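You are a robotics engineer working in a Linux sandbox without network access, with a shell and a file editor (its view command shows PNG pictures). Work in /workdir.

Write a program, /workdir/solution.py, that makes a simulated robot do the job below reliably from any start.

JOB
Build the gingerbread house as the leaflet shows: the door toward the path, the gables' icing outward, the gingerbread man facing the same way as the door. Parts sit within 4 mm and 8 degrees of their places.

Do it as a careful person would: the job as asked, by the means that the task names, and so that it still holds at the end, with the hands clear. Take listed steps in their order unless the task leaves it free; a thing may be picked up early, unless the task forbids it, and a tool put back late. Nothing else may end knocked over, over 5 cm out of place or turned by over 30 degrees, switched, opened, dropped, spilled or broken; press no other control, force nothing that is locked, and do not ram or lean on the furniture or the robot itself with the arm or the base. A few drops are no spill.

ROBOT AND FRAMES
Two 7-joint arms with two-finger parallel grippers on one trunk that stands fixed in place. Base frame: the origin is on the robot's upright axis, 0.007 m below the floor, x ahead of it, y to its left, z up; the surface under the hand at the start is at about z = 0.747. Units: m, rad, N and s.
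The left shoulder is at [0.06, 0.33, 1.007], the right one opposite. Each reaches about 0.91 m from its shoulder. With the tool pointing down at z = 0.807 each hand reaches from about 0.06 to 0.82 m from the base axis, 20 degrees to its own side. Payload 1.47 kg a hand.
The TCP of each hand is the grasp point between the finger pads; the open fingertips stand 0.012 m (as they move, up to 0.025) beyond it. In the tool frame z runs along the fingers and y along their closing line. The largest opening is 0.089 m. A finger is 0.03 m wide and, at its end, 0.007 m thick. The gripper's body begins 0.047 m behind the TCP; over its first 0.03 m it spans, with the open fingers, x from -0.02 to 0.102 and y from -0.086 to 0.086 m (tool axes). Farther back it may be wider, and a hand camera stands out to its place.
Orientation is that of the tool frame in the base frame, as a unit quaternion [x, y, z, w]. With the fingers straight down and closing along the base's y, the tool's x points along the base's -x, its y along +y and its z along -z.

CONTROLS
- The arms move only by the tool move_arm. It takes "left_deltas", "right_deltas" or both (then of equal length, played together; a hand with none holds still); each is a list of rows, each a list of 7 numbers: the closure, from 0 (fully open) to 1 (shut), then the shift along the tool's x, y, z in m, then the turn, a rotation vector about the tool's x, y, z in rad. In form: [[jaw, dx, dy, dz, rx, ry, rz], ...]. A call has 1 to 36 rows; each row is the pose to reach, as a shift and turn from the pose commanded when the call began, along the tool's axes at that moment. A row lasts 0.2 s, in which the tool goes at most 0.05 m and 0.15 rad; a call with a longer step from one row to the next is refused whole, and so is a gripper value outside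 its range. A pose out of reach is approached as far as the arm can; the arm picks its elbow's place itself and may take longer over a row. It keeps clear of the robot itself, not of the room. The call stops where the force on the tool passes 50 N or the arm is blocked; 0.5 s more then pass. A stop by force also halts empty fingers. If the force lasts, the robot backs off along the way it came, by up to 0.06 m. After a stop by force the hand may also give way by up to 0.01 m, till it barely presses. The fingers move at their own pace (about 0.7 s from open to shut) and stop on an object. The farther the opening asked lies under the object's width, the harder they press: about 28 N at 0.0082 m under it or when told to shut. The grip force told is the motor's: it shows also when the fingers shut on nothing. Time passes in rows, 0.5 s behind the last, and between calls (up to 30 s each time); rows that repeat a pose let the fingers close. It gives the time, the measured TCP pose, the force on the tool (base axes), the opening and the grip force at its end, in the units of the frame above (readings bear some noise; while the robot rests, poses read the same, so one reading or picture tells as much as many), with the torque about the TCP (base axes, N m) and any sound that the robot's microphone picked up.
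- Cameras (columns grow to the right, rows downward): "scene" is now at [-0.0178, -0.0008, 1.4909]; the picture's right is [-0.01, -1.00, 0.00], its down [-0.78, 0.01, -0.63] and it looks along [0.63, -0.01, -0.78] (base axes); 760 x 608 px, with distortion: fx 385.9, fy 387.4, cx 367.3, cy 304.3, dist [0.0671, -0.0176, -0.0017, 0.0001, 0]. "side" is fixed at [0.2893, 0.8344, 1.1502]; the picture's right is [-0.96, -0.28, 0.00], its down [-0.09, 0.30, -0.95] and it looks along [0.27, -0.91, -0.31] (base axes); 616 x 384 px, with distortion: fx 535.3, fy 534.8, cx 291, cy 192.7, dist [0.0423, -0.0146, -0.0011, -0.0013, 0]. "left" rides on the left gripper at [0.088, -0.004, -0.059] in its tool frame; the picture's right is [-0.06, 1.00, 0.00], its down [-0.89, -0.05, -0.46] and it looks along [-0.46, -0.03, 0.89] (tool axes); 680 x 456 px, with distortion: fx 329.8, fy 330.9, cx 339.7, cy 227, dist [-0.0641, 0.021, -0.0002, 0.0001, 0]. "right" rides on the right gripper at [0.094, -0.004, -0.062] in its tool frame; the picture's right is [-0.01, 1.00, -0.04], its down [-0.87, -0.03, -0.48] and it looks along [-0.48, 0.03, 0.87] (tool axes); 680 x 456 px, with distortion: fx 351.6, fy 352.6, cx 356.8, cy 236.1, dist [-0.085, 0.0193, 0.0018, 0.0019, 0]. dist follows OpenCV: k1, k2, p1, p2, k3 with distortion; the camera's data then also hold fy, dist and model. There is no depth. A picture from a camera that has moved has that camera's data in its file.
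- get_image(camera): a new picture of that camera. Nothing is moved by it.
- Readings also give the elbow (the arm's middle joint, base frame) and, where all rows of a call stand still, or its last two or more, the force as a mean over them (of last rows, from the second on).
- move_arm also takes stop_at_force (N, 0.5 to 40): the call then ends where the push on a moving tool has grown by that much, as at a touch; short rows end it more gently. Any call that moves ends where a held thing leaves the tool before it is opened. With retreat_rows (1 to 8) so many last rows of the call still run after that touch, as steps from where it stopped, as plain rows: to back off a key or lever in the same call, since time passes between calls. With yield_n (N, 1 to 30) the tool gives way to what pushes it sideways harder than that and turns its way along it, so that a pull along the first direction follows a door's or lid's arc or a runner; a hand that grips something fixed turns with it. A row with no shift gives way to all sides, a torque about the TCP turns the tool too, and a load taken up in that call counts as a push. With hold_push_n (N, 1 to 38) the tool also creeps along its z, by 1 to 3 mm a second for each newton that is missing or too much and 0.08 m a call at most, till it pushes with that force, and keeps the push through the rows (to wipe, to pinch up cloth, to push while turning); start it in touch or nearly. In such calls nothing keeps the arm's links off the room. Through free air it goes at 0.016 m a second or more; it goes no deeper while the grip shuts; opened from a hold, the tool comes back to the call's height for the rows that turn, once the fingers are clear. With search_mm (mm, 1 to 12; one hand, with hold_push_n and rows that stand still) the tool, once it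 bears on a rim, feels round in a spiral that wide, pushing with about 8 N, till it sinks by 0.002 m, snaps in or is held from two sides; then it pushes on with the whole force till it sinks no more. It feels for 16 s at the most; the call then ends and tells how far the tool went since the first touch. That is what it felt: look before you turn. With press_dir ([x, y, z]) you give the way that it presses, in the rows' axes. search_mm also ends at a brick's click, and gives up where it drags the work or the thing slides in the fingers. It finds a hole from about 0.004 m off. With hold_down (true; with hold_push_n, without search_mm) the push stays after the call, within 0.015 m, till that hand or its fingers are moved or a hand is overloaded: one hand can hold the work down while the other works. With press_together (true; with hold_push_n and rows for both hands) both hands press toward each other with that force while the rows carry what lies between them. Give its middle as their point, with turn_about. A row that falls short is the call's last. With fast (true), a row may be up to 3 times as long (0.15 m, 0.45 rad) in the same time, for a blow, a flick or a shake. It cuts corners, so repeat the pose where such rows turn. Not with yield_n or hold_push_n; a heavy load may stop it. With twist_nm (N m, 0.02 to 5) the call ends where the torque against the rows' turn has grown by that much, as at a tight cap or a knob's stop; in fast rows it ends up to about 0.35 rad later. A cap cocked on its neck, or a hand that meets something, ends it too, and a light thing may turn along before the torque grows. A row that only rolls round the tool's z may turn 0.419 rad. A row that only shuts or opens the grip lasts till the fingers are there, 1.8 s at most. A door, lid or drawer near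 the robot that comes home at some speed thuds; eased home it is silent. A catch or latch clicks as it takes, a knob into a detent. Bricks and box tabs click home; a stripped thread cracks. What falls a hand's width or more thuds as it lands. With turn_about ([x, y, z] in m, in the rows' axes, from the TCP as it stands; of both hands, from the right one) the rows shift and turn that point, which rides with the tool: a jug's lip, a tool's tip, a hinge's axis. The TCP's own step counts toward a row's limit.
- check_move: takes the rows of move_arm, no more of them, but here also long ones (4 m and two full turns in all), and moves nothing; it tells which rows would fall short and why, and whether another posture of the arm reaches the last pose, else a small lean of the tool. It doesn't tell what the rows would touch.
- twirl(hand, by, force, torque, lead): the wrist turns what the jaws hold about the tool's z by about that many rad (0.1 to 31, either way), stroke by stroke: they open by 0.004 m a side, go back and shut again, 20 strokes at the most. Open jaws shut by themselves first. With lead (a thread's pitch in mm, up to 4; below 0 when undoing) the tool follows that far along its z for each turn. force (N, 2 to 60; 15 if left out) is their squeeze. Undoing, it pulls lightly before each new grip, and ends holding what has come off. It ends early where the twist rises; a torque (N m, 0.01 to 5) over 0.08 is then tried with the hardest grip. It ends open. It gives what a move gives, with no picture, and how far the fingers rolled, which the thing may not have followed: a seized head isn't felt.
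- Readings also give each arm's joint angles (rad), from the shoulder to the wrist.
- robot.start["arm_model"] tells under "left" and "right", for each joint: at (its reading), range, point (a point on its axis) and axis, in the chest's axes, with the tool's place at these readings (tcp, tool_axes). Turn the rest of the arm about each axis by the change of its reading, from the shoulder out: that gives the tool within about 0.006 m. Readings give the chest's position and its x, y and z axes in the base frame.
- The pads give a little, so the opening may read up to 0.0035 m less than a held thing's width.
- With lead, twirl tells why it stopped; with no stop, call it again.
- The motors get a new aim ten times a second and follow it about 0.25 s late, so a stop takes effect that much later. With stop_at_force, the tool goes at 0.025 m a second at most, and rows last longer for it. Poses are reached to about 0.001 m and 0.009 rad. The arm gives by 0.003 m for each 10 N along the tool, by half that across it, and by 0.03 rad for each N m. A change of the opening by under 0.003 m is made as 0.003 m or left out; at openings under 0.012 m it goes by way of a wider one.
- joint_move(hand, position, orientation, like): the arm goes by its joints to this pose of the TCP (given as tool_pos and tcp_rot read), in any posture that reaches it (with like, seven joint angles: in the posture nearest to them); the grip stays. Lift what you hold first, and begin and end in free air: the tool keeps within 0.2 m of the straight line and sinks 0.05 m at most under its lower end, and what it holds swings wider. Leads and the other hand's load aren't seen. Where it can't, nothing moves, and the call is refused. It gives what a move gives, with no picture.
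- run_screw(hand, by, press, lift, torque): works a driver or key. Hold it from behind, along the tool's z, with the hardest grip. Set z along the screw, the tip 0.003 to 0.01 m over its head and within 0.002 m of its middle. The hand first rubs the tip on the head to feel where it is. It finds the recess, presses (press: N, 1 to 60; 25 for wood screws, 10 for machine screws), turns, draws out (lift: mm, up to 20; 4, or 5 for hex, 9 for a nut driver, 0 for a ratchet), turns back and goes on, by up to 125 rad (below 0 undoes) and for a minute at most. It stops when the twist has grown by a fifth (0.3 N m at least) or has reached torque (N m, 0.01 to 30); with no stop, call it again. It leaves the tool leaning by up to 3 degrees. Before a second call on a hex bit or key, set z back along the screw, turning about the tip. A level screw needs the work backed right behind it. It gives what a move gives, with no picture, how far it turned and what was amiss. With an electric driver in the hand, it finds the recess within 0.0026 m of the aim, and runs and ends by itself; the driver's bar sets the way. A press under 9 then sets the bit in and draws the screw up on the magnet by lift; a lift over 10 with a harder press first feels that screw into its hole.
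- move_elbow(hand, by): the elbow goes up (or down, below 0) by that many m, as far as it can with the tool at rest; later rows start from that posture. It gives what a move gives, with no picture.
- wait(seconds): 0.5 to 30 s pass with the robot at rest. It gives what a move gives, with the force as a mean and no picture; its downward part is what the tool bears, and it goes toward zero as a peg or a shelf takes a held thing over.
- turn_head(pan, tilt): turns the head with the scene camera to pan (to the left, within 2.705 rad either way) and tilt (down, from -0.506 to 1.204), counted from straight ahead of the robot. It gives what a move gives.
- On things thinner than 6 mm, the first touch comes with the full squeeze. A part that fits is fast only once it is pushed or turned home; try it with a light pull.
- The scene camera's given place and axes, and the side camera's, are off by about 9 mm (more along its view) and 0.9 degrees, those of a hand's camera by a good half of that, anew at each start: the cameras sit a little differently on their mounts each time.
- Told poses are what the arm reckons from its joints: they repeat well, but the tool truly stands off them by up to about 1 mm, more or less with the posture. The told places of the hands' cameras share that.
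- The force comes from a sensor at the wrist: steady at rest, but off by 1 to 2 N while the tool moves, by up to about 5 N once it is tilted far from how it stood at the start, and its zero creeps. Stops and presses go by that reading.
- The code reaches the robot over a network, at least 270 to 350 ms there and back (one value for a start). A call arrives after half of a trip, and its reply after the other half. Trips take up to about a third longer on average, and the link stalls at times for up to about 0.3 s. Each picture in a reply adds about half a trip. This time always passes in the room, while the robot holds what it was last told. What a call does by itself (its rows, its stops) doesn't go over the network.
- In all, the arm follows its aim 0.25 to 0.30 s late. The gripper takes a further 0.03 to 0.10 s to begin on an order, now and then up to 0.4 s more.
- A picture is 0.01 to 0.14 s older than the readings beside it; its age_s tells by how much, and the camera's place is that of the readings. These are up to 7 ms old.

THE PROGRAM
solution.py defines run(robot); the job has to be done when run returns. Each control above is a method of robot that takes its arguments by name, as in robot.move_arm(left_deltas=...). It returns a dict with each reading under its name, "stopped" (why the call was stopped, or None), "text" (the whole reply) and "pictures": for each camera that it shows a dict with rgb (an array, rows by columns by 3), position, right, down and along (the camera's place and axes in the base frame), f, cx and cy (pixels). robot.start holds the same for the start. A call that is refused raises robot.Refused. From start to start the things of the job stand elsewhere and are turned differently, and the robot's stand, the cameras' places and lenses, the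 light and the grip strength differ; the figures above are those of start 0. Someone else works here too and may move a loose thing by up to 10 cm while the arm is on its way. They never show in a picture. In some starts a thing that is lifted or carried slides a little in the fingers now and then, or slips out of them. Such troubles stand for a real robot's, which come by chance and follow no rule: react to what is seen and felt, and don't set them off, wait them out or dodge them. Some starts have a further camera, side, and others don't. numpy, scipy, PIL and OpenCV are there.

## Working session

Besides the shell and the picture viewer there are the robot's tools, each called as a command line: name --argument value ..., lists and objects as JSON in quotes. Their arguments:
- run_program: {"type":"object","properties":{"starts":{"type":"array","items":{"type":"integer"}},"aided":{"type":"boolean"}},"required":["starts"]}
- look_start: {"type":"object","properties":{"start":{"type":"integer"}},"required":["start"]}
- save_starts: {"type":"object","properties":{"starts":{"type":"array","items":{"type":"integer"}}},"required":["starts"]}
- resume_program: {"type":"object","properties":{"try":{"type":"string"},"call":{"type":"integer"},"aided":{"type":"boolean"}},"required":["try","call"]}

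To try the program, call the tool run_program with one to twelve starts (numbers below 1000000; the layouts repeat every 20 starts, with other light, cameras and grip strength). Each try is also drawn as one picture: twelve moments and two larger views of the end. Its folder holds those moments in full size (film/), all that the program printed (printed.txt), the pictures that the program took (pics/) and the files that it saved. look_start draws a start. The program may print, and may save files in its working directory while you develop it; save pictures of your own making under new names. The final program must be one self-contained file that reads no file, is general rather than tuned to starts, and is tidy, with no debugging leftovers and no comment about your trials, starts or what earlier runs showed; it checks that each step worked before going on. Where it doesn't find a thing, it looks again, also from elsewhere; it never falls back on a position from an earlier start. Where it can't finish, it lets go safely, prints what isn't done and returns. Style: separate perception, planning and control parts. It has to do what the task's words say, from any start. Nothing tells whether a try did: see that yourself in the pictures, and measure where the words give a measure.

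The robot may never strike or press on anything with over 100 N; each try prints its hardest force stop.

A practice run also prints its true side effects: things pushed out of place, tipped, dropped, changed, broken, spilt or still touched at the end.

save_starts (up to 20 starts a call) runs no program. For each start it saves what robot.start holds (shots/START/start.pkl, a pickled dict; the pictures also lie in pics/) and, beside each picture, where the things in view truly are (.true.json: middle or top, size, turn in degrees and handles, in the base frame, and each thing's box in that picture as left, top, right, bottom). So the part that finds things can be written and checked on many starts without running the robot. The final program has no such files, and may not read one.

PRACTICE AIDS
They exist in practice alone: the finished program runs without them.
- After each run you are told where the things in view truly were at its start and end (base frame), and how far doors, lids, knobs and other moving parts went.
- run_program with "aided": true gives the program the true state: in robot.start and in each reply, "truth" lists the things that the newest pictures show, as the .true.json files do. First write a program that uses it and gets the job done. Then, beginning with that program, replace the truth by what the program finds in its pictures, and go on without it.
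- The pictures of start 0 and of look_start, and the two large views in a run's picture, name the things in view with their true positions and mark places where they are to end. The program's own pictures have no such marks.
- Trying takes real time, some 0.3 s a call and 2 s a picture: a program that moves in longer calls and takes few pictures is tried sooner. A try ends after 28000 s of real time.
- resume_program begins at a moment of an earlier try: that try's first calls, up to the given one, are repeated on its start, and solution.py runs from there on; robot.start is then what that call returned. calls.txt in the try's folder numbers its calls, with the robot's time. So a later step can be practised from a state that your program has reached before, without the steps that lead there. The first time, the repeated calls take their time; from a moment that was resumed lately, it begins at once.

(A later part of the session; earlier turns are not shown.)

```bash
cd /workdir; cat src/00_geometry.py src/10_models.py src/15_scene.py
```

```text
"""Builds the gingerbread house as its leaflet shows.

Models describe the things and the gripper. Perception fits those models to the edges in the
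pictures. Planning picks viewpoints, grips and paths. Control moves the arms. The job ties them
together and checks each step. Poses are 4 x 4 matrices; lengths are in m, named angles in degrees.
"""
import heapq
import itertools
from contextlib import suppress
from copy import copy
from dataclasses import dataclass, field, replace
from functools import cache, cached_property

import cv2
import numpy as np
from scipy.spatial.transform import Rotation

# ======================================================================================
# Geometry
# ======================================================================================

IDENTITY = np.eye(4)
UP = np.array([0.0, 0.0, 1.0])


def pose(rotation=np.eye(3), position=(0, 0, 0)):
    matrix = np.eye(4)
    matrix[:3, :3], matrix[:3, 3] = rotation, position
    return matrix


def shift(x=0.0, y=0.0, z=0.0):
    return pose(position=(x, y, z))


def turn(axis, degrees):
    return pose(Rotation.from_euler(axis, degrees, degrees=True).as_matrix())


def screw(step):
    """The pose given by a shift and a rotation vector."""
    return pose(Rotation.from_rotvec(step[3:]).as_matrix(), step[:3])


def about(point, motion):
    """The motion with its turn centred on the point."""
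    return pose(position=point) @ motion @ pose(position=-np.asarray(point))


def inverse(matrix):
    return np.linalg.inv(matrix)


def carried(matrix, points):
    return np.asarray(points) @ matrix[:3, :3].T + matrix[:3, 3]


def length(vectors):
    return np.linalg.norm(vectors, axis=-1)


def unit(vectors):
    return vectors / np.maximum(length(vectors), 1e-12)[..., None]


def dot(a, b):
    return (a * b).sum(-1)


def angle_between(a, b):
    """The angle, in degrees, of the turn from one pose to another."""
    return np.degrees(np.arccos(np.clip(((a[:3, :3] * b[:3, :3]).sum() - 1) / 2, -1, 1)))


def heading(degrees):
    return np.array([np.cos(np.radians(degrees)), np.sin(np.radians(degrees)), 0.0])


def bearing(vector):
    return np.degrees(np.arctan2(vector[1], vector[0]))


def rectangle(half_x, half_y, x=0.0, y=0.0):
    return np.array([(-1, -1), (1, -1), (1, 1), (-1, 1)]) * (half_x, half_y) + (x, y)


def arc(radius, x=0.0, y=0.0, first=0.0, last=342.0, count=20):
    angles = np.radians(np.linspace(first, last, count))
    return radius * np.c_[np.cos(angles), np.sin(angles)] + (x, y)


def mirrored(right_half):
    """A counterclockwise outline from its right half, listed from the bottom up."""
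    right = [tuple(corner) for corner in right_half]
    return np.array(right + [(-x, y) for x, y in right[::-1] if x > 1e-6])


def beads(start, end, spacing):
    """Evenly spaced points along a line."""
    count = max(1, int(round(length(end - start) / spacing)))
    return start + (np.arange(count)[:, None] + 0.5) / count * (end - start)


def trapezoids(outline):
    """Cuts a polygon into trapezoids with level tops and bottoms."""
    levels = np.unique(outline[:, 1].round(5))
    sides = list(zip(outline, np.roll(outline, -1, 0)))
    for low, high in zip(levels, levels[1:]):
        middle = (low + high) / 2
        cuts = [[a[0] + (b[0] - a[0]) * (y - a[1]) / (b[1] - a[1]) for y in (low, high)]
                for a, b in sides if (a[1] - middle) * (b[1] - middle) < 0]
        cuts.sort(key=sum)
        for left, right in zip(cuts[::2], cuts[1::2]):
            yield np.array([(left[0], low), (right[0], low), (right[1], high), (left[1], high)])


# ======================================================================================
# Models
# ======================================================================================

SPACING = 0.004
THICKNESS = 0.008
UPRIGHT = turn("x", 90)  # lays a plate's drawing into its x-z plane, the iced face toward -y
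FLAT = [(0, 1, 0), (0, -1, 0)]
SIDEWAYS, ENDWAYS = turn("z", 90), turn("x", 90) @ turn("y", 90)  # frames for closing along a part's x and its z
PITCH = 35.0
RIDGE_Y, RIDGE_Z = 0.030, 0.105
SLAB, BOARD = 0.010, 0.009
FULL_OPENING = 0.089


@dataclass
class Pinch:
    """A way to hold a part: the pads close along the frame's y and cover one of the areas of the outline (x, z)."""
    frame: np.ndarray
    width: float
    outline: np.ndarray
    areas: tuple
    offsets: tuple
    angles: range = range(0, 360, 15)
    play: float = 0.006
    penalty: float = 0.0


class Shape:
    """A rigid thing with its origin under its middle."""

    def __init__(self, name, clarity=0.55):
        self.name = name
        self.clarity = clarity  # the share of its edges that pictures can be expected to show
        self.edges = np.zeros((0, 4, 3))  # point, direction, and the normals of the two faces
        self.solids = np.zeros((0, 6, 4))  # convex pieces, as planes
        self.skin = np.zeros((0, 3))
        self.icing = np.zeros((0, 4, 3))  # the last of the edges, which are white lines
        self.form = self  # the shape without its icing
        self.paint = {}  # colour -> points and normals
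        self.same = [IDENTITY]  # turns that change nothing
        self.alike = [IDENTITY]  # turns that change only the decoration
        self.stands = [(0, 0, -1)]  # sides it can be set down on
        self.lies = []  # other sides it can rest on
        self.pinches = []

    def line(self, start, end, normal, other):
        points = beads(start, end, SPACING)
        rest = np.broadcast_to([unit(end - start), normal, other], (len(points), 3, 3))
        self.edges = np.concatenate([self.edges, np.concatenate([points[:, None], rest], 1)])

    def loop(self, outline, level, frame=IDENTITY, facing=1, walls=1):
        """The edges round a level face; walls is 1 round a block, -1 round a hole, 0 round a print."""
        corners = carried(frame, np.c_[outline, np.full(len(outline), level)])
        axis = frame[:3, 2]
        for start, end in zip(corners, np.roll(corners, -1, 0)):
            wall = walls * np.cross(unit(end - start), axis) if walls else facing * axis
            self.line(start, end, facing * axis, wall)

    def prism(self, outline, low, high, frame=IDENTITY, colour=None, edges=True):
        lower, upper = (carried(frame, np.c_[outline, np.full(len(outline), h)]) for h in (low, high))
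        axis = frame[:3, 2]
        sides = np.cross(unit(np.roll(lower, -1, 0) - lower), axis)
        if edges:
            self.loop(outline, low, frame, -1)
            self.loop(outline, high, frame)
            for k in range(len(outline)):
                self.line(lower[k], upper[k], sides[k - 1], sides[k])
        for piece in trapezoids(outline):
            corners = carried(frame, np.c_[piece, np.full(4, low)])
            normals = np.cross(unit(np.roll(corners, -1, 0) - corners), axis)
            normals[0], normals[2] = -frame[:3, 1], frame[:3, 1]
            planes = np.r_[np.c_[normals, dot(normals, corners)],
                           [[*-axis, -axis @ lower[0]], [*axis, axis @ upper[0]]]]
            self.solids = np.concatenate([self.solids, planes[None]])
        inside = filling(outline)
        faces = [(carried(frame, np.c_[inside, np.full(len(inside), h)]), s * axis)
                 for h, s in ((low, -1), (high, 1))]
        rim = [lower, upper]
        for k in range(len(outline)):
            foot = beads(lower[k], lower[(k + 1) % len(outline)], SPACING)
            wall = foot[:, None] + beads(low * axis, high * axis, SPACING) - low * axis
            faces.append((wall.reshape(-1, 3), sides[k]))
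            rim += [foot, foot + (high - low) * axis]
        self.skin = np.concatenate([self.skin, *rim, *(points for points, _ in faces)])
        for points, normal in faces if colour else ():
            self.coat(colour, points, normal)

    def coat(self, colour, points, normal):
        patch = np.stack([points, np.broadcast_to(normal, points.shape)], 1)
        self.paint[colour] = np.concatenate([self.paint.get(colour, np.zeros((0, 2, 3))), patch])

    def pipe(self, drawing, frame=UPRIGHT):
        """A line of white icing on a plate."""
        corners = carried(frame, np.c_[drawing, np.full(len(drawing), THICKNESS / 2 + 0.0005)])
        for start, end in zip(corners, corners[1:]):
            self.line(start, end, frame[:3, 2], frame[:3, 2])
        self.icing = self.edges[len(self.form.edges):]

    def iced(self, name):
        """A part of this form, to pipe icing on."""
        shape = copy(self)
        shape.name = name
        return shape

    @cached_property
    def middle(self):
        return (self.skin.min(0) + self.skin.max(0)) / 2

    @cached_property
    def corners(self):
        return np.array(list(itertools.product(*zip(self.skin.min(0), self.skin.max(0)))))

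    @cached_property
    def twins(self):
        """All turns that keep the form."""
        return [a @ b for a in self.same for b in self.alike]

    @cached_property
    def radius(self):
        return length(self.skin - self.middle).max()


def filling(outline, spacing=SPACING):
    """Points spread over the inside of a polygon."""
    low, high = outline.min(0), outline.max(0)
    axes = [beads(low[k:k + 1], high[k:k + 1], spacing)[:, 0] for k in (0, 1)]
    contour = (outline * 1000).astype(np.float32)
    return np.array([p for p in itertools.product(*axes)
                     if cv2.pointPolygonTest(contour, (p[0] * 1000, p[1] * 1000), True) > 0.2])


def plate(name, outline, clarity, colour="baked"):
    shape = Shape(name, clarity)
    shape.prism(outline, -THICKNESS / 2, THICKNESS / 2, UPRIGHT, colour)
    shape.stands += FLAT
    shape.pinches.append(Pinch(IDENTITY, THICKNESS, outline, (7.5e-4, 5.2e-4, 3.3e-4),
                               (0, -0.008, 0.008, -0.018, 0.018)))
    return shape


def edge_pinch(frame, width, low, high, offsets=(0, -0.007, 0.007, -0.011, 0.011, -0.015, 0.015), **options):
    """Holding a plate by two of its edges, which run from low to high along the frame's z."""
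    outline = rectangle(THICKNESS / 2, (high - low) / 2, 0, (high + low) / 2)
    return Pinch(frame, width, outline, (0.006 * min(high - low, 0.03), 3.3e-5), offsets, penalty=1.0, **options)


def gables():
    shape = plate("gable", mirrored([(0.050, 0), (0.050, 0.0563), (0.0589, 0.0503), (0.0696, 0.0648),
                                     (0.0638, 0.0688), (0.0595, 0.0633), (0, RIDGE_Z)]), 0.55)
    shape.alike = [IDENTITY, turn("z", 180)]
    shape.stands += [(-0.957, 0, -0.289), (0.957, 0, -0.289)]
    for flip in shape.alike:  # too wide for the jaws, but for the wedge of foot and slope
        frame = flip @ shift(x=0.15) @ turn("y", PITCH / 2) @ ENDWAYS
        shape.pinches.append(edge_pinch(frame, 0.08, -0.126, -0.096, (0,), angles=range(90, 360, 180), play=0.0045))
    door, window = shape.iced("door gable"), shape.iced("window gable")
    for gable in (door, window):
        gable.pipe([(-0.047, 0.0656), (0, 0.0985), (0.047, 0.0656)])
    door.pipe(arc(0.008, 0, 0.079, 0, 360, 15))
    door.pipe([(0.014, 0.02), *arc(0.014, 0, 0.043, 0, 180, 10), (-0.014, 0.02)])
    window.pipe(arc(0.0188, 0, 0.057, 0, 360, 31))
    window.pipe([(-0.017, 0.057), (0.017, 0.057)])
    window.pipe([(0, 0.040), (0, 0.074)])
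    return door, window


def side_wall():
    shape = plate("side wall", rectangle(0.044, 0.034, 0, 0.034), 0.62)
    shape.same = [IDENTITY, turn("z", 180)]
    shape.alike = [IDENTITY, about((0, 0, 0.034), turn("x", 180))]
    shape.stands += [(1, 0, 0), (-1, 0, 0)]
    shape.lies = [(0, 0, 1)]
    shape.pinches.append(edge_pinch(shift(z=0.034) @ ENDWAYS, 0.068, -0.044, 0.044))
    shape = shape.iced(shape.name)
    for side, x, bar in itertools.product(shape.same, (-0.02, 0.02), (-1, 0, 1)):
        shape.pipe([(x + bar * 0.0112, 0.026), (x + bar * 0.0112, 0.050)], side @ UPRIGHT)
        shape.pipe([(x - 0.01, 0.038 + bar * 0.0128), (x + 0.01, 0.038 + bar * 0.0128)], side @ UPRIGHT)
    return shape


def man():
    half = [(0.015, 0), (0.0145, 0.010), (0.0105, 0.035), (0.021, 0.036), (0.024, 0.041), (0.021, 0.046),
            (0.008, 0.048), *arc(0.0105, 0, 0.0575, -45, 90, 8)]
    shape = plate("gingerbread man", mirrored(half), 0.48)
    shape.alike = [IDENTITY, turn("z", 180)]
    shape.pinches += [edge_pinch(SIDEWAYS, 0.048, 0.037, 0.045), edge_pinch(SIDEWAYS, 0.0295, 0, 0.010),
                      edge_pinch(shift(z=0.034) @ ENDWAYS, 0.068, -0.004, 0.004)]
    shape = shape.iced(shape.name)
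    shape.pipe(arc(0.0058, 0, 0.0573, 215, 325, 6))
    for side in (-1, 1):
        shape.pipe([(side * 0.018, z) for z in (0.037, 0.0397, 0.0423, 0.045)])
        shape.pipe([(side * 0.0035, 0.061), (side * 0.0045, 0.061)])
    return shape


def tree():
    shape = plate("tree", mirrored([(0.0145, 0), (0.0145, 0.018), (0.027, 0.018), (0.013, 0.037), (0.020, 0.037),
                                    (0.008, 0.055), (0.013, 0.055), (0, 0.074)]), 0.38, "green")
    shape.same = [IDENTITY, turn("z", 180)]
    shape.pinches += [edge_pinch(SIDEWAYS, 0.040, 0.033, 0.041), edge_pinch(SIDEWAYS, 0.029, 0, 0.012),
                      edge_pinch(shift(z=0.037) @ ENDWAYS, 0.074, -0.004, 0.004)]
    return shape


def roof_panel():
    shape, outline = Shape("roof panel"), rectangle(0.0352, 0.0617)
    shape.prism(outline, 0, THICKNESS, colour="baked")
    shape.prism(arc(0.0094), THICKNESS, 0.022, colour="red")
    shape.prism(arc(0.0062), 0.022, 0.027, colour="red", edges=False)
    shape.loop(arc(0.0062), 0.027)
    shape.same = [IDENTITY, turn("z", 180)]
    shape.stands += [(1, 0, 0), (-1, 0, 0), (0, 1, 0), (0, -1, 0)]
    shape.lies = [(0, 0, 1), (0.545, 0, 0.838), (0, 0.322, 0.947)]
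    gumdrop = rectangle(0.003, 0.0075, 0, 0.0155)
    shape.pinches = [Pinch(turn("z", yaw), 0.019, gumdrop, (7.5e-5, 5.5e-5), (0, -0.006, 0.006, -0.012, 0.012),
                           range(120, 241, 15), penalty=0.2 * bool(yaw % 90)) for yaw in range(0, 180, 30)]
    core = shift(z=THICKNESS / 2)
    shape.pinches += [edge_pinch(core @ SIDEWAYS @ turn("y", 90), 0.071, -0.062, 0.062),
                      Pinch(core @ UPRIGHT, THICKNESS, outline, (5.2e-4,), (0, -0.018, 0.018), penalty=2.0)]
    return shape


def chimney():
    shape = Shape("chimney", 0.58)
    side = np.array([(-0.016, 0), (0, 0.0112), (0.016, 0), (0.016, 0.040), (-0.016, 0.040)])
    shape.prism(side, -0.013, 0.013, UPRIGHT, "baked")
    shape.prism(rectangle(0.0164, 0.0134), 0.040, 0.0408, colour="white")
    shape.same = [IDENTITY, turn("z", 180)]
    shape.stands += [(1, 0, 0), (-1, 0, 0), *FLAT]
    shape.lies = [(0, 0, 1)]
    shape.pinches = [Pinch(turn("z", yaw), width, rectangle(half, 0.0145, 0, 0.0265), (4.5e-4, 2.5e-4),
                           (0, -0.005, 0.005), play=0.008)
                     for yaw, width, half in ((0, 0.0265, 0.016), (90, 0.0325, 0.013))]
    return shape


def stick():
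    shape = Shape("peppermint stick", 0.48)
    shape.prism(arc(0.006), 0, 0.055)
    for level, normal in ((0, -UP), (0.055, UP)):
        shape.coat("white", np.c_[arc(0.003), np.full(20, level)], normal)
    for level in np.arange(0.0075, 0.05, 0.01):
        shape.coat("red", np.c_[arc(0.006), np.full(20, level)], np.c_[arc(1), np.zeros(20)])
    for level in np.arange(1, 11) * 0.005:
        ring = np.c_[arc(0.006, count=10, last=324), np.full(10, level)]
        for start, end in zip(ring, np.roll(ring, -1, 0)):
            outward = np.cross(unit(end - start), UP)
            shape.line(start, end, outward, outward)
    flips = (IDENTITY, about((0, 0, 0.0275), turn("y", 180)))
    shape.same = [flip @ turn("z", yaw) for flip in flips for yaw in range(0, 360, 30)]
    shape.stands += [(1, 0, 0)]
    shape.pinches = [Pinch(IDENTITY, 0.012, rectangle(0.002, 0.0275, 0, 0.0275), (1.1e-4, 7e-5, 3e-5),
                           (0, -0.006, 0.006, -0.012, 0.012), range(90, 181, 15)),
                     edge_pinch(shift(z=0.0275) @ ENDWAYS, 0.055, -0.005, 0.005, play=0.008)]
    return shape


def house_base():
    shape = Shape("house base")
    shape.prism(rectangle(0.125, 0.100), -SLAB, 0, colour="white", edges=False)
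    shape.loop(rectangle(0.1239, 0.099), -0.0004, walls=0)
    shape.prism(rectangle(0.057, 0.059, 0, RIDGE_Y), 0, 0.0106, edges=False)
    shape.loop(rectangle(0.0411, 0.0433, 0, RIDGE_Y), 0.0106)
    shape.loop(rectangle(0.0518, 0.0541, 0, RIDGE_Y), 0.012, walls=-1)
    for y, colour in ((-0.044, "red"), (-0.064, "green"), (-0.084, "red")):
        shape.loop(arc(0.0085, 0, y), 0, walls=0)
        shape.coat(colour, np.c_[arc(0.004, 0, y), np.zeros(20)], UP)
    for side, colour in ((-1, "green"), (1, "baked")):
        shape.prism(rectangle(0.0208, 0.0106, side * 0.092, -0.030), 0, 0.010, colour=colour)
        shape.prism(arc(0.0104, side * 0.036, -0.072), 0, 0.0128)
        shape.loop(arc(0.0064, side * 0.036, -0.072), 0.0128, walls=-1)
    return shape


def rack_board():
    shape = Shape("rack board", 0.45)
    shape.prism(rectangle(0.075, 0.135), -BOARD, -0.0007, colour="grey")
    for half, x, y in ((0.0206, -0.042, -0.115), (0.0206, 0.042, -0.115), (0.051, 0, -0.062), (0.051, 0, -0.008),
                       (0.0575, 0, 0.050), (0.0575, 0, 0.115)):
        shape.prism(rectangle(half, 0.0104, x, y), 0, 0.0102)
    return shape


def roof_board():
    shape = Shape("roof board")
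    shape.prism(rectangle(0.095, 0.145), -BOARD, -0.0007, colour="grey")
    for y in (0.0, 0.075):
        shape.prism(arc(0.0107, 0.062, y), 0, 0.0135)
        shape.loop(arc(0.0068, 0.062, y), 0.0135, walls=-1)
    return shape


def leaflet():
    shape = Shape("leaflet")
    shape.prism(rectangle(0.21, 0.1485, 0, 0.1485), -0.003, 0, shift(0, -0.097, 0.005) @ turn("x", 60), "white")
    return shape


def squeezed(shape, grip):
    """The shape as it looks between the pads: it gives a little along their closing line."""
    look, axis = copy(shape), grip.tool[:3, 1]
    look.edges = shape.edges.copy()
    look.edges[:, 0] -= 0.0005 / grip.width * np.outer((shape.edges[:, 0] - grip.tool[:3, 3]) @ axis, axis)
    return look


def fingertip(opening):
    """How far the fingertips stand beyond the TCP: the fingers swing on links."""
    return np.sqrt(0.055 ** 2 - (opening / 2 - 0.009) ** 2) - 0.0302


@cache
def gripper_boxes(opening):
    """The gripper and wrist as boxes (low corner, high corner) in the tool frame; the fingers come first."""
    gap, tip = opening / 2, fingertip(opening)
    boxes = []
    for inner, outer, back, front in ((0, 0.007, 0.020, 0), (0, 0.013, 0.038, 0.020), (0.001, 0.025, 0.050, 0.038),
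                                      (0.001, 0.036, 0.070, 0.050)):
        boxes += [((-0.015, gap + inner, tip - back), (0.015, gap + outer, tip - front)),
                  ((-0.015, -gap - outer, tip - back), (0.015, -gap - inner, tip - front))]
    wide = max(0.062, gap + 0.042)
    boxes += [((-0.022, -wide, -0.10), (0.022, wide, -0.047)), ((0, -0.028, -0.11), (0.110, 0.028, -0.047)),
              ((-0.045, -0.055, -0.29), (0.045, 0.055, -0.09))]
    return np.array(boxes)


@cache
def gripper(opening, whole):
    """The gripper, or just the fingers, which its own camera sees."""
    shape = Shape("gripper")
    for low, high in gripper_boxes(opening)[:None if whole else -3]:
        shape.prism(rectangle(*(high - low)[:2] / 2, *(high + low)[:2] / 2), low[2], high[2], edges=False)
    return shape


def open_fingers():
    """The outline of the fully open fingertips, as the hand's own camera sees it."""
    shape, gap, tip = Shape("fingers"), FULL_OPENING / 2, fingertip(FULL_OPENING) - 0.0008
    lines = (((0.012, 0, 0), (-0.012, 0, 0)), ((-0.0144, 0, -0.004), (-0.0144, 0, -0.024)),
             ((0.016, 0.007, -0.002), (0.016, 0.007, -0.014)), ((0.016, 0.0015, -0.002), (0.016, 0.0075, -0.002)))
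    for side, line in itertools.product((-1, 1), lines):
        shape.line(*(np.array(line) + (0, gap, tip)) * (1, side, 1), UP, UP)
    return shape


FINGERS = open_fingers()
BASE, RACK_BOARD, ROOF_BOARD, LEAFLET = house_base(), rack_board(), roof_board(), leaflet()
GABLES = DOOR_GABLE, WINDOW_GABLE = gables()
SIDE_WALL, ROOF_PANEL, CHIMNEY, MAN, TREE, STICK = side_wall(), roof_panel(), chimney(), man(), tree(), stick()


def roof_place(yaw):
    return shift(0, RIDGE_Y, RIDGE_Z) @ turn("z", yaw) @ turn("y", PITCH) @ shift(x=0.0363)


# The leaflet's steps, with the places in the frame of the base, whose path runs toward -y.
STEPS = [
    (DOOR_GABLE, shift(0, RIDGE_Y - 0.049)),
    (WINDOW_GABLE, shift(0, RIDGE_Y + 0.049) @ turn("z", 180)),
    (SIDE_WALL, shift(0.047, RIDGE_Y) @ turn("z", 90)),
    (SIDE_WALL, shift(-0.047, RIDGE_Y) @ turn("z", 90)),
    (ROOF_PANEL, roof_place(180)),
    (ROOF_PANEL, roof_place(0)),
    (CHIMNEY, shift(0, RIDGE_Y, RIDGE_Z)),
    (MAN, shift(0.092, -0.030)),
    (TREE, shift(-0.092, -0.030)),
    (STICK, shift(-0.036, -0.072)),
    (STICK, shift(0.036, -0.072)),
]


@dataclass(eq=False)
class Thing:
    shape: Shape
    pose: np.ndarray
    score: float = 0.0
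    false_alarms: int = 0  # how often a single close view failed to show it where it proved to be

    @property
    def middle(self):
        return carried(self.pose, self.shape.middle)

    @property
    def points(self):
        return carried(self.pose, self.shape.skin)

    def fills(self, shape, place):
        """Whether it is such a part and sits in that place, with a margin to the job's 4 mm and 8 degrees."""
        if self.shape is not shape or length(self.middle - carried(place, shape.middle)) > 0.0033:
            return False
        if shape is STICK:
            return abs(dot(self.pose[:3, 2], place[:3, 2])) > np.cos(np.radians(6.5))
        return min(angle_between(self.pose, place @ same) for same in shape.same) < 6.5

    def holds(self, points, depth=0.0):
        """Which of the points lie inside it, at least so deep."""
        local = carried(inverse(self.pose), points)
        near = length(local - self.shape.middle) < self.shape.radius - min(depth, 0)
        heights = local[near] @ self.shape.solids[..., :3].transpose(1, 2, 0) - self.shape.solids[..., 3].T[:, None]
        near[near] = (heights < -depth).all(0).any(1)
        return near


@dataclass
class Scene:
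    """What is known of the table."""
    table: float
    fixtures: list = field(default_factory=list)
    parts: list = field(default_factory=list)
    visitors: list = field(default_factory=list)  # a hand that waits over the table, and what it holds
    unseen: float = 0.12  # how high things may stand that have not been found

    def fixture(self, shape):
        return next((thing for thing in self.fixtures if thing.shape is shape), None)

    def house(self):
        """For each of the leaflet's steps, the part that is in its place, or None."""
        base = self.fixture(BASE)
        return [next((part for part in self.parts if base and part.fills(shape, base.pose @ place)), None)
                for shape, place in STEPS]

    def move(self, fixture, new_pose):
        """Notes where a fixture is now; the house goes with its base."""
        motion = new_pose @ inverse(fixture.pose)
        for thing in [fixture, *filter(None, self.house() if fixture.shape is BASE else ())]:
            thing.pose = motion @ thing.pose

    def missing(self):
        shapes = [shape for shape, _ in STEPS]
        for part in self.parts:
            shapes.remove(part.shape)
        return shapes

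    def things(self, without=()):
        return [thing for thing in self.fixtures + self.parts + self.visitors if thing not in without]

    def points(self, without=()):
        return np.concatenate([np.zeros((0, 3))] + [thing.points for thing in self.things(without)])

    def inset(self, points):
        """How far the points lie within the spread of the fixtures, where there is sure to be table."""
        hull = cv2.convexHull(np.concatenate([thing.points[:, :2] for thing in self.fixtures]).astype(np.float32))
        return np.array([cv2.pointPolygonTest(hull, (x, y), True) for x, y, _ in points])

    def ground(self, points):
        """The height of the table, board or base slab under the points."""
        height = np.full(np.shape(points)[:-1], self.table)
        for thing in self.fixtures:
            if thing.shape is not LEAFLET:
                local = carried(inverse(thing.pose), points)
                inside = (np.abs(local[..., :2]) < thing.shape.skin[:, :2].max(0)).all(-1)
                height = np.where(inside, np.maximum(height, thing.pose[2, 3]), height)
        return height
```

```bash
cd /workdir; cat src/20_perception.py
```

```text
# ======================================================================================
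# Perception
# ======================================================================================

FAINT = 0.035  # the relative change of brightness per pixel that counts as half an edge
DOUBTFUL, LIKELY, PLAIN = 0.52, 0.62, 0.92  # scores of a fit
HIDDEN, GLIMPSED = 0.1, 0.45  # visible shares of a thing


@dataclass
class Camera:
    """A camera stands at its told place times the correction; white is how it shows white things."""
    correction: np.ndarray = field(default_factory=IDENTITY.copy)
    white: np.ndarray = None


def camera_pose(picture):
    axes = np.array([picture["right"], picture["down"], picture["along"]]).T
    return pose(Rotation.from_matrix(axes).as_matrix(), picture["position"])


class View:
    """A picture without distortion, with its edges; its own hand, and a visitor, may show in it."""

    def __init__(self, picture, camera, hand=None):
        self.told, self.camera, self.hand, self.visitor = camera_pose(picture), camera, hand, None
        self.lens = np.array([[picture["f"], 0, picture["cx"]],
                              [0, picture.get("fy", picture["f"]), picture["cy"]], [0, 0, 1]])
        self.size = picture["rgb"].shape[1::-1]
        distortion = np.array(picture.get("dist", np.zeros(5)), float)
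        maps = cv2.initUndistortRectifyMap(self.lens, distortion, None, self.lens, self.size, cv2.CV_32FC1)
        self.rgb = cv2.remap(picture["rgb"], *maps, cv2.INTER_CUBIC, borderMode=cv2.BORDER_REPLICATE)
        smooth = cv2.GaussianBlur(self.rgb.astype(np.float32), (0, 0), 0.8)
        x, y = cv2.Scharr(smooth, -1, 1, 0, scale=1 / 32), cv2.Scharr(smooth, -1, 0, 1, scale=1 / 32)
        self.slopes = np.dstack([(x * x).mean(2), (x * y).mean(2), (y * y).mean(2), smooth.mean(2) + 20])
        if camera.white is None:
            dimmest = smooth.min(2) * (smooth.max(2) < 250)
            camera.white = np.median(smooth[dimmest >= np.percentile(dimmest, 98)], axis=0)

    @property
    def pose(self):
        return self.told @ self.camera.correction

    def project(self, points):
        local = carried(inverse(self.pose), points) @ self.lens.T
        return local[..., :2] / np.maximum(local[..., 2:], 1e-3)

    def frames(self, points, border=4):
        pixels = self.project(points)
        return ((pixels > border) & (pixels < np.array(self.size) - 1 - border)).all(-1)

    def sees(self, points, things):
        seen = self.frames(points)
        for thing in filter(None, [*things, self.hand, self.visitor]):
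            seen[seen] = ~hides(thing, points[seen], self.pose[:3, 3])
        return seen

    def across(self, points, directions, steps):
        """Pixels at the steps across lines through the points, and the lines' normals in the picture."""
        pixels = self.project(points)
        normals = unit(self.project(points + 1e-4 * directions) - pixels)[:, ::-1] * (-1, 1)
        return pixels[:, None] + np.asarray(steps)[..., None] * normals[:, None], normals


def sample(image, pixels):
    if not pixels.size:
        return np.zeros(pixels.shape[:-1] + image.shape[2:])
    values = cv2.remap(image, pixels.reshape(len(pixels), -1, 2).astype(np.float32), None, cv2.INTER_LINEAR,
                       borderMode=cv2.BORDER_REPLICATE)
    return values.reshape(pixels.shape[:-1] + image.shape[2:])


def hides(thing, points, eye):
    """Which of the points the thing hides from the eye."""
    back = inverse(thing.pose)
    starts = carried(back, points)
    ways = unit(carried(back, eye) - starts)
    offsets = thing.shape.middle - starts
    near = length(offsets - ways * np.maximum(dot(offsets, ways), 0)[:, None]) < thing.shape.radius
    if near.any():
        normals = thing.shape.solids[..., :3].transpose(1, 2, 0)
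        rates = ways[near] @ normals + 1e-9
        crossings = (thing.shape.solids[..., 3].T[:, None] - 1e-4 - starts[near] @ normals) / rates
        enters = np.where(rates < 0, crossings, 0.002).max(0)
        near[near] = (np.maximum(enters, 0.002) < np.where(rates > 0, crossings, 9).min(0)).any(1)
    return near


def edge_weights(shape, rays):
    """How plainly each edge shows along the rays: outlines most, creases and prints less."""
    _, directions, first, second = shape.edges.transpose(1, 0, 2)
    a, b, bend = dot(rays, first) > 0, dot(rays, second) > 0, dot(first, second)
    inner = 0.6 * (bend < 0.5) + 0.8 * (bend > 0.9999)
    return ((a ^ b) + (a & b) * inner) * (1 - dot(rays, directions) ** 2)


def shown_edges(thing, view, others):
    """The thing's edge points that the view should show, and how much each counts."""
    points = thing.shape.edges[:, 0]
    weights = edge_weights(thing.shape, unit(carried(inverse(thing.pose), view.pose[:3, 3]) - points))
    index = np.flatnonzero(weights > 0.1)
    index = index[view.sees(carried(thing.pose, points[index]), [thing, *others])]
    return index, weights[index]


def nearest_edges(view, points, directions, piped, reach):
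    """For lines through the points: the way to the best edge or white line within reach (pixels), and its quality."""
    steps = np.arange(-np.ceil(reach) - 4, np.ceil(reach) + 4.1)
    pixels, normals = view.across(points, directions, steps)
    profile = sample(view.slopes, pixels).transpose(2, 0, 1)
    xx, xy, yy, brightness = profile[..., 3:-3]
    a, b = normals[:, :1], normals[:, 1:]
    energy = np.maximum(a * a * xx + 2 * a * b * xy + b * b * yy, 1e-6)
    strength, quality = np.sqrt(energy), energy / (energy + (FAINT * brightness) ** 2) * (energy / (xx + yy + 1e-6)) ** 4
    sides = np.stack([profile[3, piped, :-6], profile[3, piped, 6:]])
    strength[piped], quality[piped] = brightness[piped] - sides.mean(0), ramp(brightness[piped] / sides.max(0), 1, 1.25)
    before, here, after = strength[:, :-2], strength[:, 1:-1], strength[:, 2:]
    quality = quality[:, 1:-1] * (here > before) * (here >= after)
    offsets = steps[4:-4] + 0.5 * (after - before) / np.maximum(2 * here - before - after, 1e-6)
    best = np.arange(len(points)), (quality / (1 + (offsets / (0.6 * reach)) ** 2)).argmax(1)
    return np.clip(offsets[best], -9 * reach, 9 * reach), quality[best], normals


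def edge_terms(thing, view, index, weights, reach):
    """One view's misfits (pixels) and weights, the edge points, and how a shift of each changes its misfit."""
    edges, piped = thing.shape.edges[index], index >= len(thing.shape.form.edges)
    points = carried(thing.pose, edges[:, 0])
    misfits, quality, normals = nearest_edges(view, points, edges[:, 1] @ thing.pose[:3, :3].T, piped, reach)
    local = carried(inverse(view.pose), points)
    pulls = normals * view.lens.diagonal()[:2]
    pulls = np.c_[pulls, -dot(pulls, local[:, :2]) / local[:, 2]] / local[:, 2:]
    trust = weights * quality / (1 + (misfits / (0.35 * reach)) ** 2) ** 2
    return misfits, trust, points, pulls @ view.pose[:3, :3].T


def difference(a, b, centre):
    """The shift of the centre and the rotation vector that take pose b to pose a."""
    motion = a @ inverse(b)
    return np.r_[carried(motion, centre) - centre, Rotation.from_matrix(motion[:3, :3]).as_rotvec()]


def freedom(shifts, turns, axes=np.eye(3)):
    """The stiffness of a belief in a pose, from its spreads (m, degrees) along the axes."""
    frame = np.kron(np.eye(2), axes)
    return frame @ np.diag(np.r_[np.broadcast_to(shifts, 3), np.radians(np.broadcast_to(turns, 3))] ** -2) @ frame.T


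LOOSE = freedom(0.01, 10)
STANDING = freedom((0.002, 0.002, 0.0002), (0.02, 0.02, 1))
LEVEL = freedom((0.02, 0.02, 0.0005), (0.02, 0.02, 10))


def fitted(thing, views, others=(), belief=LOOSE, reaches=(5, 3, 2)):
    """The thing moved onto the edges in the views."""
    new, centre = Thing(thing.shape, thing.pose), thing.middle
    for reach in reaches:
        shown = [(view, *shown_edges(new, view, others)) for view in views]
        for _ in range(3):
            stiffness, pull = belief.copy(), belief @ difference(thing.pose, new.pose, centre)
            for view, index, weights in shown:
                misfits, trust, points, pulls = edge_terms(new, view, index, weights, reach)
                rows = np.c_[pulls, np.cross(points - centre, pulls)]
                stiffness += (rows.T * trust) @ rows / reach
                pull += (rows.T * trust) @ misfits / reach
            new.pose = about(centre, screw(np.linalg.solve(stiffness, pull))) @ new.pose
    new.score = support(new, views, others)
    return new


def polished(thing, views, others):
    """The best fit near a fitted thing, which may have settled on the wrong one of two neighbouring edges."""
    nudges = [pose(position=0.006 * axis) for axis in np.r_[np.eye(3), -np.eye(3)]]
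    nudges += [about(end, turn(axis, angle)) for end, axes in (((0, 0, 0), "xyz"), (2 * thing.shape.middle, "xy"))
               for axis in axes for angle in (-7, 7)]
    while thing.score < PLAIN:
        best = max((fitted(Thing(thing.shape, thing.pose @ nudge), views, others, freedom(0.004, 5), (8, 5, 2))
                    for nudge in [IDENTITY, *nudges]), key=score_of)
        if best.score < thing.score + 0.1:
            break
        thing = best
    return thing


def score_of(thing):
    return thing.score


def edge_support(thing, views, others=()):
    """The share of the thing's edges that the views bear out; low, too, if they show little of it."""
    found, expected = 0.0, 3.0
    for view in views:
        index, weights = shown_edges(thing, view, others)
        found += edge_terms(thing, view, index, weights, 4.0)[1].sum()
        expected += weights.sum()
    return found / expected


def calibrate(base, views):
    """Moves the base and corrects the cameras until all views agree on its edges and on the open fingers."""
    cameras = list({id(view.camera): view.camera for view in views}.values())
    slots = {id(camera): slice(6 + 6 * k, 12 + 6 * k) for k, camera in enumerate(cameras)}
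    mounting = freedom(0.003, 0.3)
    for reach in (40, 30, 22, 16, 11, 7, 5, 3, 2):
        shown = [(base, view, *shown_edges(base, view, ())) for view in views]
        shown += [(Thing(FINGERS, view.hand.pose), view, np.arange(len(FINGERS.edges)), 10.0)
                  for view in views if reach < 20]
        for _ in range(3):
            stiffness, pull = np.zeros((6 + 6 * len(cameras),) * 2), np.zeros(6 + 6 * len(cameras))
            stiffness[:6, :6] = freedom(0.05, (0.001, 0.001, 20))
            for camera in cameras:
                slot = slots[id(camera)]
                stiffness[slot, slot] = mounting
                pull[slot] = mounting @ difference(IDENTITY, camera.correction, camera.correction[:3, 3])
            for thing, view, index, weights in shown:
                misfits, trust, points, pulls = edge_terms(thing, view, index, weights, reach)
                rows = np.zeros((len(points), len(pull)))
                rows[:, :6] = (thing is base) * np.c_[pulls, np.cross(points - base.middle, pulls)]
                local = pulls @ view.pose[:3, :3]
                rows[:, slots[id(view.camera)]] = -np.c_[local, np.cross(carried(inverse(view.pose), points), local)]
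                stiffness += (rows.T * trust) @ rows / reach
                pull += (rows.T * trust) @ misfits / reach
            step = np.linalg.solve(stiffness, pull)
            base.pose = about(base.middle, screw(step[:6])) @ base.pose
            for camera in cameras:
                camera.correction = camera.correction @ screw(step[slots[id(camera)]])
    base.score = support(base, views)


COLOURS = ("baked", "white", "grey", "red", "green")


def ramp(values, low, high):
    return np.clip((values - low) / (high - low), 0, 1)


def colour_shares(rgb, white):
    """How well colours match each of COLOURS, from 0 to 1."""
    red, green, blue = np.moveaxis(np.log(rgb / white + 0.03), -1, 0)
    warmth, yellowness = red - green, green - blue
    neutral = ramp(np.hypot(warmth + 0.01, 0.7 * yellowness), 0.2, 0.08)
    return np.stack([ramp(warmth, 0.15, 0.32) * ramp(warmth, 1.0, 0.75), neutral * ramp(green, -1.0, -0.6),
                     neutral * ramp(green, -0.35, -0.6) * ramp(green, -2.2, -1.7), ramp(warmth, 0.45, 0.75),
                     ramp(warmth, -0.06, -0.2)], -1)


def facing_points(thing, view, others, points, normals, least):
    """Which points of the thing's faces the view shows at least so squarely."""
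    points = carried(thing.pose, points)
    shown = dot(normals @ thing.pose[:3, :3].T, unit(view.pose[:3, 3] - points)) > least
    shown[shown] = view.sees(points[shown], [thing, *others])
    return shown


def paint_support(thing, views, others=()):
    """How well the thing's colours are borne out, from 0 to 1."""
    shares = []
    for colour, patch in thing.shape.paint.items():
        patch = patch[::1 + len(patch) // 150]
        found = [[0.5]]
        for view in views:
            points = carried(thing.pose, patch[facing_points(thing, view, others, patch[:, 0], patch[:, 1], 0.25), 0])
            rgb = sample(view.rgb, view.project(points))
            found.append(colour_shares(rgb, view.camera.white)[:, COLOURS.index(colour)])
        shares.append(np.concatenate(found).mean())
    return np.mean(shares)


def support(thing, views, others=()):
    """About 1 where the views show the thing just so, and under LIKELY where they do not."""
    painted = ramp(paint_support(thing, views, others), 0.1, 0.6)
    return edge_support(thing, views, others) / thing.shape.clarity * (0.4 + 0.6 * painted)


def icing_evidence(thing, views, others=()):
    """Above 0 for each bit of the thing's icing that shows as a pale line, below 0 where none shows."""
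    evidence = 0.0
    for view in views:
        icing = thing.shape.icing
        icing = icing[facing_points(thing, view, others, icing[:, 0], icing[:, 2], 0.22)]
        points = carried(thing.pose, icing[:, 0])
        steps = np.arange(-5, 6) * 0.0007 * view.lens[0, 0] / length(points - view.pose[:3, 3])[:, None]
        pixels, _ = view.across(points, icing[:, 1] @ thing.pose[:3, :3].T, steps)
        pale = np.log(sample(view.rgb, pixels)[..., 1:].mean(-1) + 8)
        ridge = (pale[:, 3:-3] - np.maximum(pale[:, :-6], pale[:, 6:])).max(1)
        squareness = dot(icing[:, 2] @ thing.pose[:3, :3].T, unit(view.pose[:3, 3] - points))
        evidence += ((2 * ramp(ridge, 0.05, 0.25) - 0.8) * squareness).sum()
    return evidence


class Volume:
    """What the views say of each cell in a box: edges, by their direction, and colours."""
    PAIRS = np.triu_indices(3)

    def __init__(self, views, low, high, cell, known=()):
        self.views, self.low, self.cell = views, np.asarray(low), cell
        self.size = np.ceil((high - self.low) / cell).astype(int) + 1
        x, y = np.indices(self.size[:2]) * cell + self.low[:2, None, None]
        self.places = np.c_[x.ravel(), y.ravel()]
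        totals = np.zeros((self.size[2], *self.size[:2], 12), np.float32)
< truncated lines 302-322 >
...                              cv2.INTER_LINEAR) for s in (-1, 1)], 0)
        explained = np.zeros(energy.shape, np.uint8)
        for thing in known:
            edges = thing.shape.edges[shown_edges(thing, view, [other for other in known if other is not thing])[0]]
            ends = carried(thing.pose, edges[:, :1] + edges[:, 1:2] * np.array([[-0.5], [0.5]]) * SPACING)
            cv2.polylines(explained, np.rint(view.project(ends)).astype(np.int32), False, 1, 2)
        strength = crest * np.float32((1, 0.2))[explained] * energy / (energy + (1.5 * FAINT * brightness) ** 2)
        spread = max(0.75 * spread, 1.2)
        cosine, sine = (cv2.GaussianBlur(strength * part, (0, 0), spread) * 2.5 * spread for part in (cosine, sine))
        excess = np.maximum(np.hypot(cosine, sine), 1)
        right, down, along = view.pose[:3, :3].T.astype(np.float32)
        u = right - along * ((columns - view.lens[0, 2]) / view.lens[0, 0]).astype(np.float32)[..., None]
        v = down - along * ((rows - view.lens[1, 2]) / view.lens[1, 1]).astype(np.float32)[..., None]
        form = [(cosine * (u[..., i] * u[..., j] - v[..., i] * v[..., j])
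                 + sine * (u[..., i] * v[..., j] + v[..., i] * u[..., j])) * (1 + (i != j)) / excess
                / (dot(u, u) + dot(v, v)) * 2 for i, j in zip(*self.PAIRS)]
        shares = colour_shares(cv2.blur(view.rgb, (3, 3)).astype(np.float32), view.camera.white)
        layers = np.dstack([*form, shares, np.ones_like(energy)]).astype(np.float32)
        if view.hand:
            for side in (-1, 1):
                finger = view.hand.points[side * view.hand.shape.skin[:, 1] > 0]
                outline = cv2.convexHull(np.clip(view.project(finger), -5000, 5000).astype(np.int32))
                layers[cv2.fillConvexPoly(np.zeros(energy.shape, np.uint8), outline, 1) > 0] = 0
        return layers

    def scores(self, shape, attitude):
        """How well the shape fits at each place, when turned and raised by the attitude."""
        centre = self.low + self.cell * self.size * (0.5, 0.5, 0)
        rays = unit(np.array([view.pose[:3, 3] for view in self.views]) - centre) @ attitude[:3, :3]
        weights = edge_weights(shape, rays[:, None]).sum(0)
        edges = shape.edges[drawn(weights, 90)]
        directions = edges[:, 1] @ attitude[:3, :3].T
        terms = [(edges[:, 0], slice(0, 6), directions[:, self.PAIRS[0]] * directions[:, self.PAIRS[1]] / len(edges))]
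        for colour, patch in shape.paint.items():
            points = patch[drawn(np.maximum(patch[:, 1] @ rays.T, 0).sum(1) + 1e-6, 16), 0]
            layer = 6 + COLOURS.index(colour)
            terms.append((points, slice(layer, layer + 1), np.full((16, 1), 0.25 / 16 / len(shape.paint))))
        count = len(self.places)
        total = np.zeros(count, np.float32)
        for points, layers, factors in terms:
            cells = np.rint((carried(attitude, points) - self.low * UP) / self.cell).astype(int)
            for (i, j, k), factor in zip(cells.tolist(), factors.astype(np.float32)):
                offset = i * self.size[1] + j
                first, last = max(0, -offset), min(count, count - offset)
                if 0 <= k < self.size[2] and first < last:
                    total[first:last] += factor.dot(self.values[k, layers, first + offset:last + offset])
        return total

    def candidates(self, shape, attitudes, count):
        """The best distinct poses of the shape among the attitudes."""
        peaks = []
        for attitude in attitudes:
            scores = self.scores(shape, attitude)
            grid = scores.reshape(self.size[:2])
            index = np.flatnonzero(grid == cv2.dilate(grid, np.ones((5, 5), np.uint8)))
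            peaks += [Thing(shape, shift(*self.places[k]) @ attitude, scores[k])
                      for k in index[np.argsort(-scores[index])[:6]]]
        kept = []
        for peak in sorted(peaks, key=lambda thing: -thing.score)[:40 * count]:
            if len(kept) < count and all(apart(peak, other) > 2.8 * self.cell for other in kept):
                kept.append(peak)
        return kept


def drawn(weights, count):
    """Indices spread evenly over the weights."""
    return np.searchsorted(np.cumsum(weights), (np.arange(count) + 0.5) / count * weights.sum())


def apart(a, b):
    """About how far two placings of a shape are apart, not counting turns that keep its form."""
    changes = inverse(a.pose) @ b.pose @ np.array(a.shape.twins) - IDENTITY
    return length(a.shape.corners @ changes[:, :3, :3].transpose(0, 2, 1) + changes[:, None, :3, 3]).max(1).min()


def resting(shape, down):
    """The shape's pose when it rests with that side down and its middle over the origin."""
    tipped = pose(Rotation.align_vectors([-UP], [down])[0].as_matrix())
    middle = carried(tipped, shape.middle)
    return shift(-middle[0], -middle[1], -carried(tipped, shape.skin)[:, 2].min()) @ tipped


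def attitudes(shape, downs, levels, cell):
    """The shape with those sides down on those levels, at all headings that look different."""
    for down in downs:
        rest = resting(shape, down)
        step = np.degrees(1.8 * cell / length(carried(rest, shape.skin)[:, :2]).max())
        span = 360 / sum(length(change[:3, :3] @ down - down) < 1e-3 for change in shape.twins)
        for yaw, level in itertools.product(np.linspace(0, span, int(span / step) + 2)[:-1], levels):
            yield shift(z=level) @ turn("z", yaw) @ rest


def undersides(shape, least, most, spacing):
    """Sides that may point down: those it rests on, or those tipped by least to most degrees from these."""
    rests = unit(np.array(shape.stands + shape.lies, float))
    count = int(4 * np.pi / np.radians(spacing) ** 2)
    heights, angles = 1 - (2 * np.arange(count) + 1) / count, np.arange(count) * np.pi * (3 - np.sqrt(5))
    sphere = np.c_[np.sqrt(1 - heights ** 2)[:, None] * np.c_[np.cos(angles), np.sin(angles)], heights]
    changes = np.array(shape.twins)[:, :3, :3]
    kept = []
    for down in np.concatenate([rests, sphere]):
        twins = changes @ down
        tipped = np.degrees(np.arccos(np.clip((twins @ rests.T).max(), -1, 1)))
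        if least <= tipped <= most and all((twins @ other).max() < np.cos(np.radians(0.7 * spacing)) for other in kept):
            kept.append(down)
    return kept


def clash(a, b):
    """Whether two things would have to share their room."""
    return max(a.holds(b.points, -0.001).mean(), b.holds(a.points, -0.001).mean()) > 0.12


def possible(thing, scene):
    """Whether the thing could rest so: on something, not in it, and not a mere picture on the leaflet."""
    points, leaflet = thing.points, scene.fixture(LEAFLET)
    height = (points[:, 2] - scene.ground(points)).min()
    borne = height < 0.004 or any(other.holds(points, -0.004).any() for other in scene.things())
    printed = leaflet is not None and leaflet.holds(points, -0.03).mean() > 0.6
    return height > -0.005 and borne and not printed and not any(clash(thing, other) for other in scene.parts)


# The stages of a search: the cell's size, and how far a part is tipped from a side it rests on (None: upright).
STAGES = ((0.0025, None), (0.0025, (0, 1)), (0.0035, (5, 22)), (0.004, (22, 90)))


def find_parts(scene, views, corners, cell, tipped):
    """Adds those of the missing parts to the scene that the views show between the corners (x, y)."""
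    missing, found = scene.missing(), []
    wanted = [shape.form for shape in missing]
    volume = Volume(views, np.r_[corners.min(0), scene.table], np.r_[corners.max(0), scene.table + 0.135], cell,
                    scene.things())
    guesses = []
    for shape in dict.fromkeys(wanted):
        downs = undersides(shape, *tipped, np.clip(np.degrees(2.5 * cell / shape.radius), 8, 14)) if tipped else [-UP]
        guesses += volume.candidates(shape, attitudes(shape, downs, (scene.table, scene.table + BOARD), cell), 16)
    guesses = [fitted(guess, views, scene.things(), reaches=(8, 5, 3)) for guess in guesses]
    guesses = sorted((guess for guess in guesses if guess.score > 0.6 * LIKELY and possible(guess, scene)),
                     key=score_of, reverse=True)
    guesses += [polished(guess, views, scene.things()) for guess in guesses[:3]]
    while True:
        fuller = replace(scene, parts=scene.parts + found)
        guesses = [guess for guess in guesses
                   if guess.shape in wanted and guess.score > 0.6 * LIKELY and possible(guess, fuller)]
        for guess in guesses:
            guess.score = support(guess, views, fuller.things())
        best = max(guesses, key=score_of, default=None)
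        if best is None or best.score < LIKELY:
            break
        found.append(best)
        wanted.remove(best.shape)
    found = [fitted(thing, views, fuller.things(without=[thing]), reaches=(3, 2)) for thing in found]
    scene.parts += decorated(found, missing, views, scene.things())


def find_fixture(shape, views, corners, table, known):
    """The base, a board or the leaflet, if the views show it between the corners (x, y)."""
    cell = 0.008 if shape is LEAFLET else 0.005
    top = table + shape.skin[:, 2].max() + 0.015
    volume = Volume(views, np.r_[corners.min(0), table - 0.005], np.r_[corners.max(0), top], cell, known)
    guesses = volume.candidates(shape, attitudes(shape, [-UP], [table], cell), 16)
    guesses += [Thing(shape, guess.pose @ turn("z", 180)) for guess in guesses]
    if shape is LEAFLET:  # it faces the robot, and its print has frames that look like its edges
        guesses = [Thing(shape, guess.pose @ shift(y=y)) for guess in guesses for y in (0, -0.025)
                   if dot(guess.pose[:3, 1], guess.middle) > 0]
    belief = freedom((0.02, 0.02, 0.003), (0.1, 0.1, 10))
    best = max((fitted(guess, views, known, belief) for guess in guesses), key=score_of)
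    return best if best.score > 0.7 * LIKELY else None


def decorations(thing, shape, views, others):
    """The ways in which a thing may be that shape, the likeliest first, with the evidence as their scores."""
    ways = [Thing(shape, thing.pose @ change) for change in shape.alike]
    for way in ways:
        way.score = icing_evidence(way, views, others)
    return sorted(ways, key=lambda way: -way.score)


def decorated(things, wanted, views, known):
    """The things as the wanted parts that their icing shows them to be."""
    def likeliest(thing, shape):
        return decorations(thing, shape, views, [other for other in known + things if other is not thing])[0]

    parts = []
    for form in dict.fromkeys(thing.shape for thing in things):
        alike = [thing for thing in things if thing.shape is form]
        namings = set(itertools.permutations([shape for shape in wanted if shape.form is form], len(alike)))
        parts += max((list(map(likeliest, alike, names)) for names in namings),
                     key=lambda named: sum(map(score_of, named)))
    return parts


def mistaken(thing, views, others):
    """Whether the icing in the views speaks plainly for another gable, or for the part being the other way round."""
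    shapes = {shape for shape, _ in STEPS if shape.form is thing.shape.form}
    best = max(decorations(thing, shape, views, others)[0].score for shape in shapes)
    return best > icing_evidence(thing, views, others) + 0.1 * len(thing.shape.icing)


def calibrated(rough, views):
    """The base, found from a rough pose while the cameras are corrected, or None."""
    for yaw, x, y in [(0, 0, 0), (180, 0, 0), *((0, *0.02 * heading(side)[:2]) for side in range(0, 360, 60))]:
        for view in views:
            view.camera.correction = IDENTITY
        base = Thing(BASE, shift(x, y) @ rough.pose @ turn("z", yaw))
        calibrate(base, views)
        if edge_support(base, views) > 0.45:
            return base
    return None


def refitted_fixture(fixture, views, others, table):
    """The base or a board, which should be within 2 cm of where it was, but may have been moved by 10 cm."""
    def levelled(rough):
        start = shift(z=table - rough.points[:, 2].min()) @ rough.pose
        guesses = [Thing(rough.shape, start @ turn("z", yaw) @ shift(y=y)) for yaw in (0, 180) for y in (0, -0.02, 0.02)]
        return max((fitted(guess, views, others, LEVEL, (24, 16, 10, 6, 3)) for guess in guesses), key=score_of)

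    found = [fitted(fixture, views, others, STANDING, (8, 5, 3, 2))]
    if found[-1].score < PLAIN:
        found.append(levelled(fixture))
    if found[-1].score < 1.2 * LIKELY:
        moved = find_fixture(fixture.shape, views, rectangle(0.3, 0.3, *fixture.middle[:2]), table, ())
        found += [levelled(moved)] if moved else []
    best = max(found, key=score_of)
    return best if best.score > found[0].score + 0.03 else found[0]


def visible_share(thing, views, others):
    """How much of the thing's edges the views should show; about 0.4 for each free view."""
    return sum(shown_edges(thing, view, others)[1].sum() for view in views) / len(thing.shape.form.edges)


def refitted(thing, views, others):
    """A part that should be about where it was. One view, or a glimpse, tells too little to look farther off."""
    if len(views) == 1:
        return fitted(thing, views, others, freedom((0.001, 0.001, 0.0002), (0.7, 0.7, 1.5)), (7, 4, 2))
    found = fitted(thing, views, others, freedom(0.001, (0.7, 0.7, 1.5)), (4, 3, 2))
    return polished(found, views, others) if visible_share(thing, views, others) > GLIMPSED else found


def anchor(view, base, others):
    """Shifts a view's camera so that it agrees on the base."""
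    found = fitted(base, [view], others, freedom(0.001, (0.02, 0.02, 0.3)), (4, 3, 2))
    view.told = base.pose @ inverse(found.pose) @ view.told


def fitted_in_hand(thing, tool, views, others):
    """The held part, which may have slid or turned between the pads."""
    def slid(drops, asides, angles, reaches):
        down = -tool[2, :3] * (1, 0, 1)
        slides = (pose(position=drop * down + aside * np.cross(down, (0, 1, 0))) @ turn("y", angle)
                  for drop, aside, angle in itertools.product(drops, asides, angles))
        belief = freedom((0.003, 0.0005, 0.003), (0.5, 4, 2), tool[:3, :3])
        return max((fitted(Thing(best.shape, tool @ slide @ inverse(tool) @ best.pose), views, others, belief, reaches)
                    for slide in slides), key=score_of)

    best = fitted(thing, views, others, freedom(0.0005, (0.5, 0.5, 1), tool[:3, :3]), (4, 3, 2))
    while len(views) > 1:  # the hand that holds a part cannot tell how far it has slid
        other = slid(np.arange(-1, 5) * 0.004, (-0.004, 0, 0.004), (-5, 0, 5), (7, 4, 2))
        if other.score < LIKELY:
            farther = slid(np.arange(4) * 0.008, (-0.008, 0, 0.008), range(-48, 49, 8), (12, 7, 4, 2))
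            other = farther if farther.score > other.score + 0.2 else other
        if other.score < best.score + 0.06:
            break
        best = other
    return best
```

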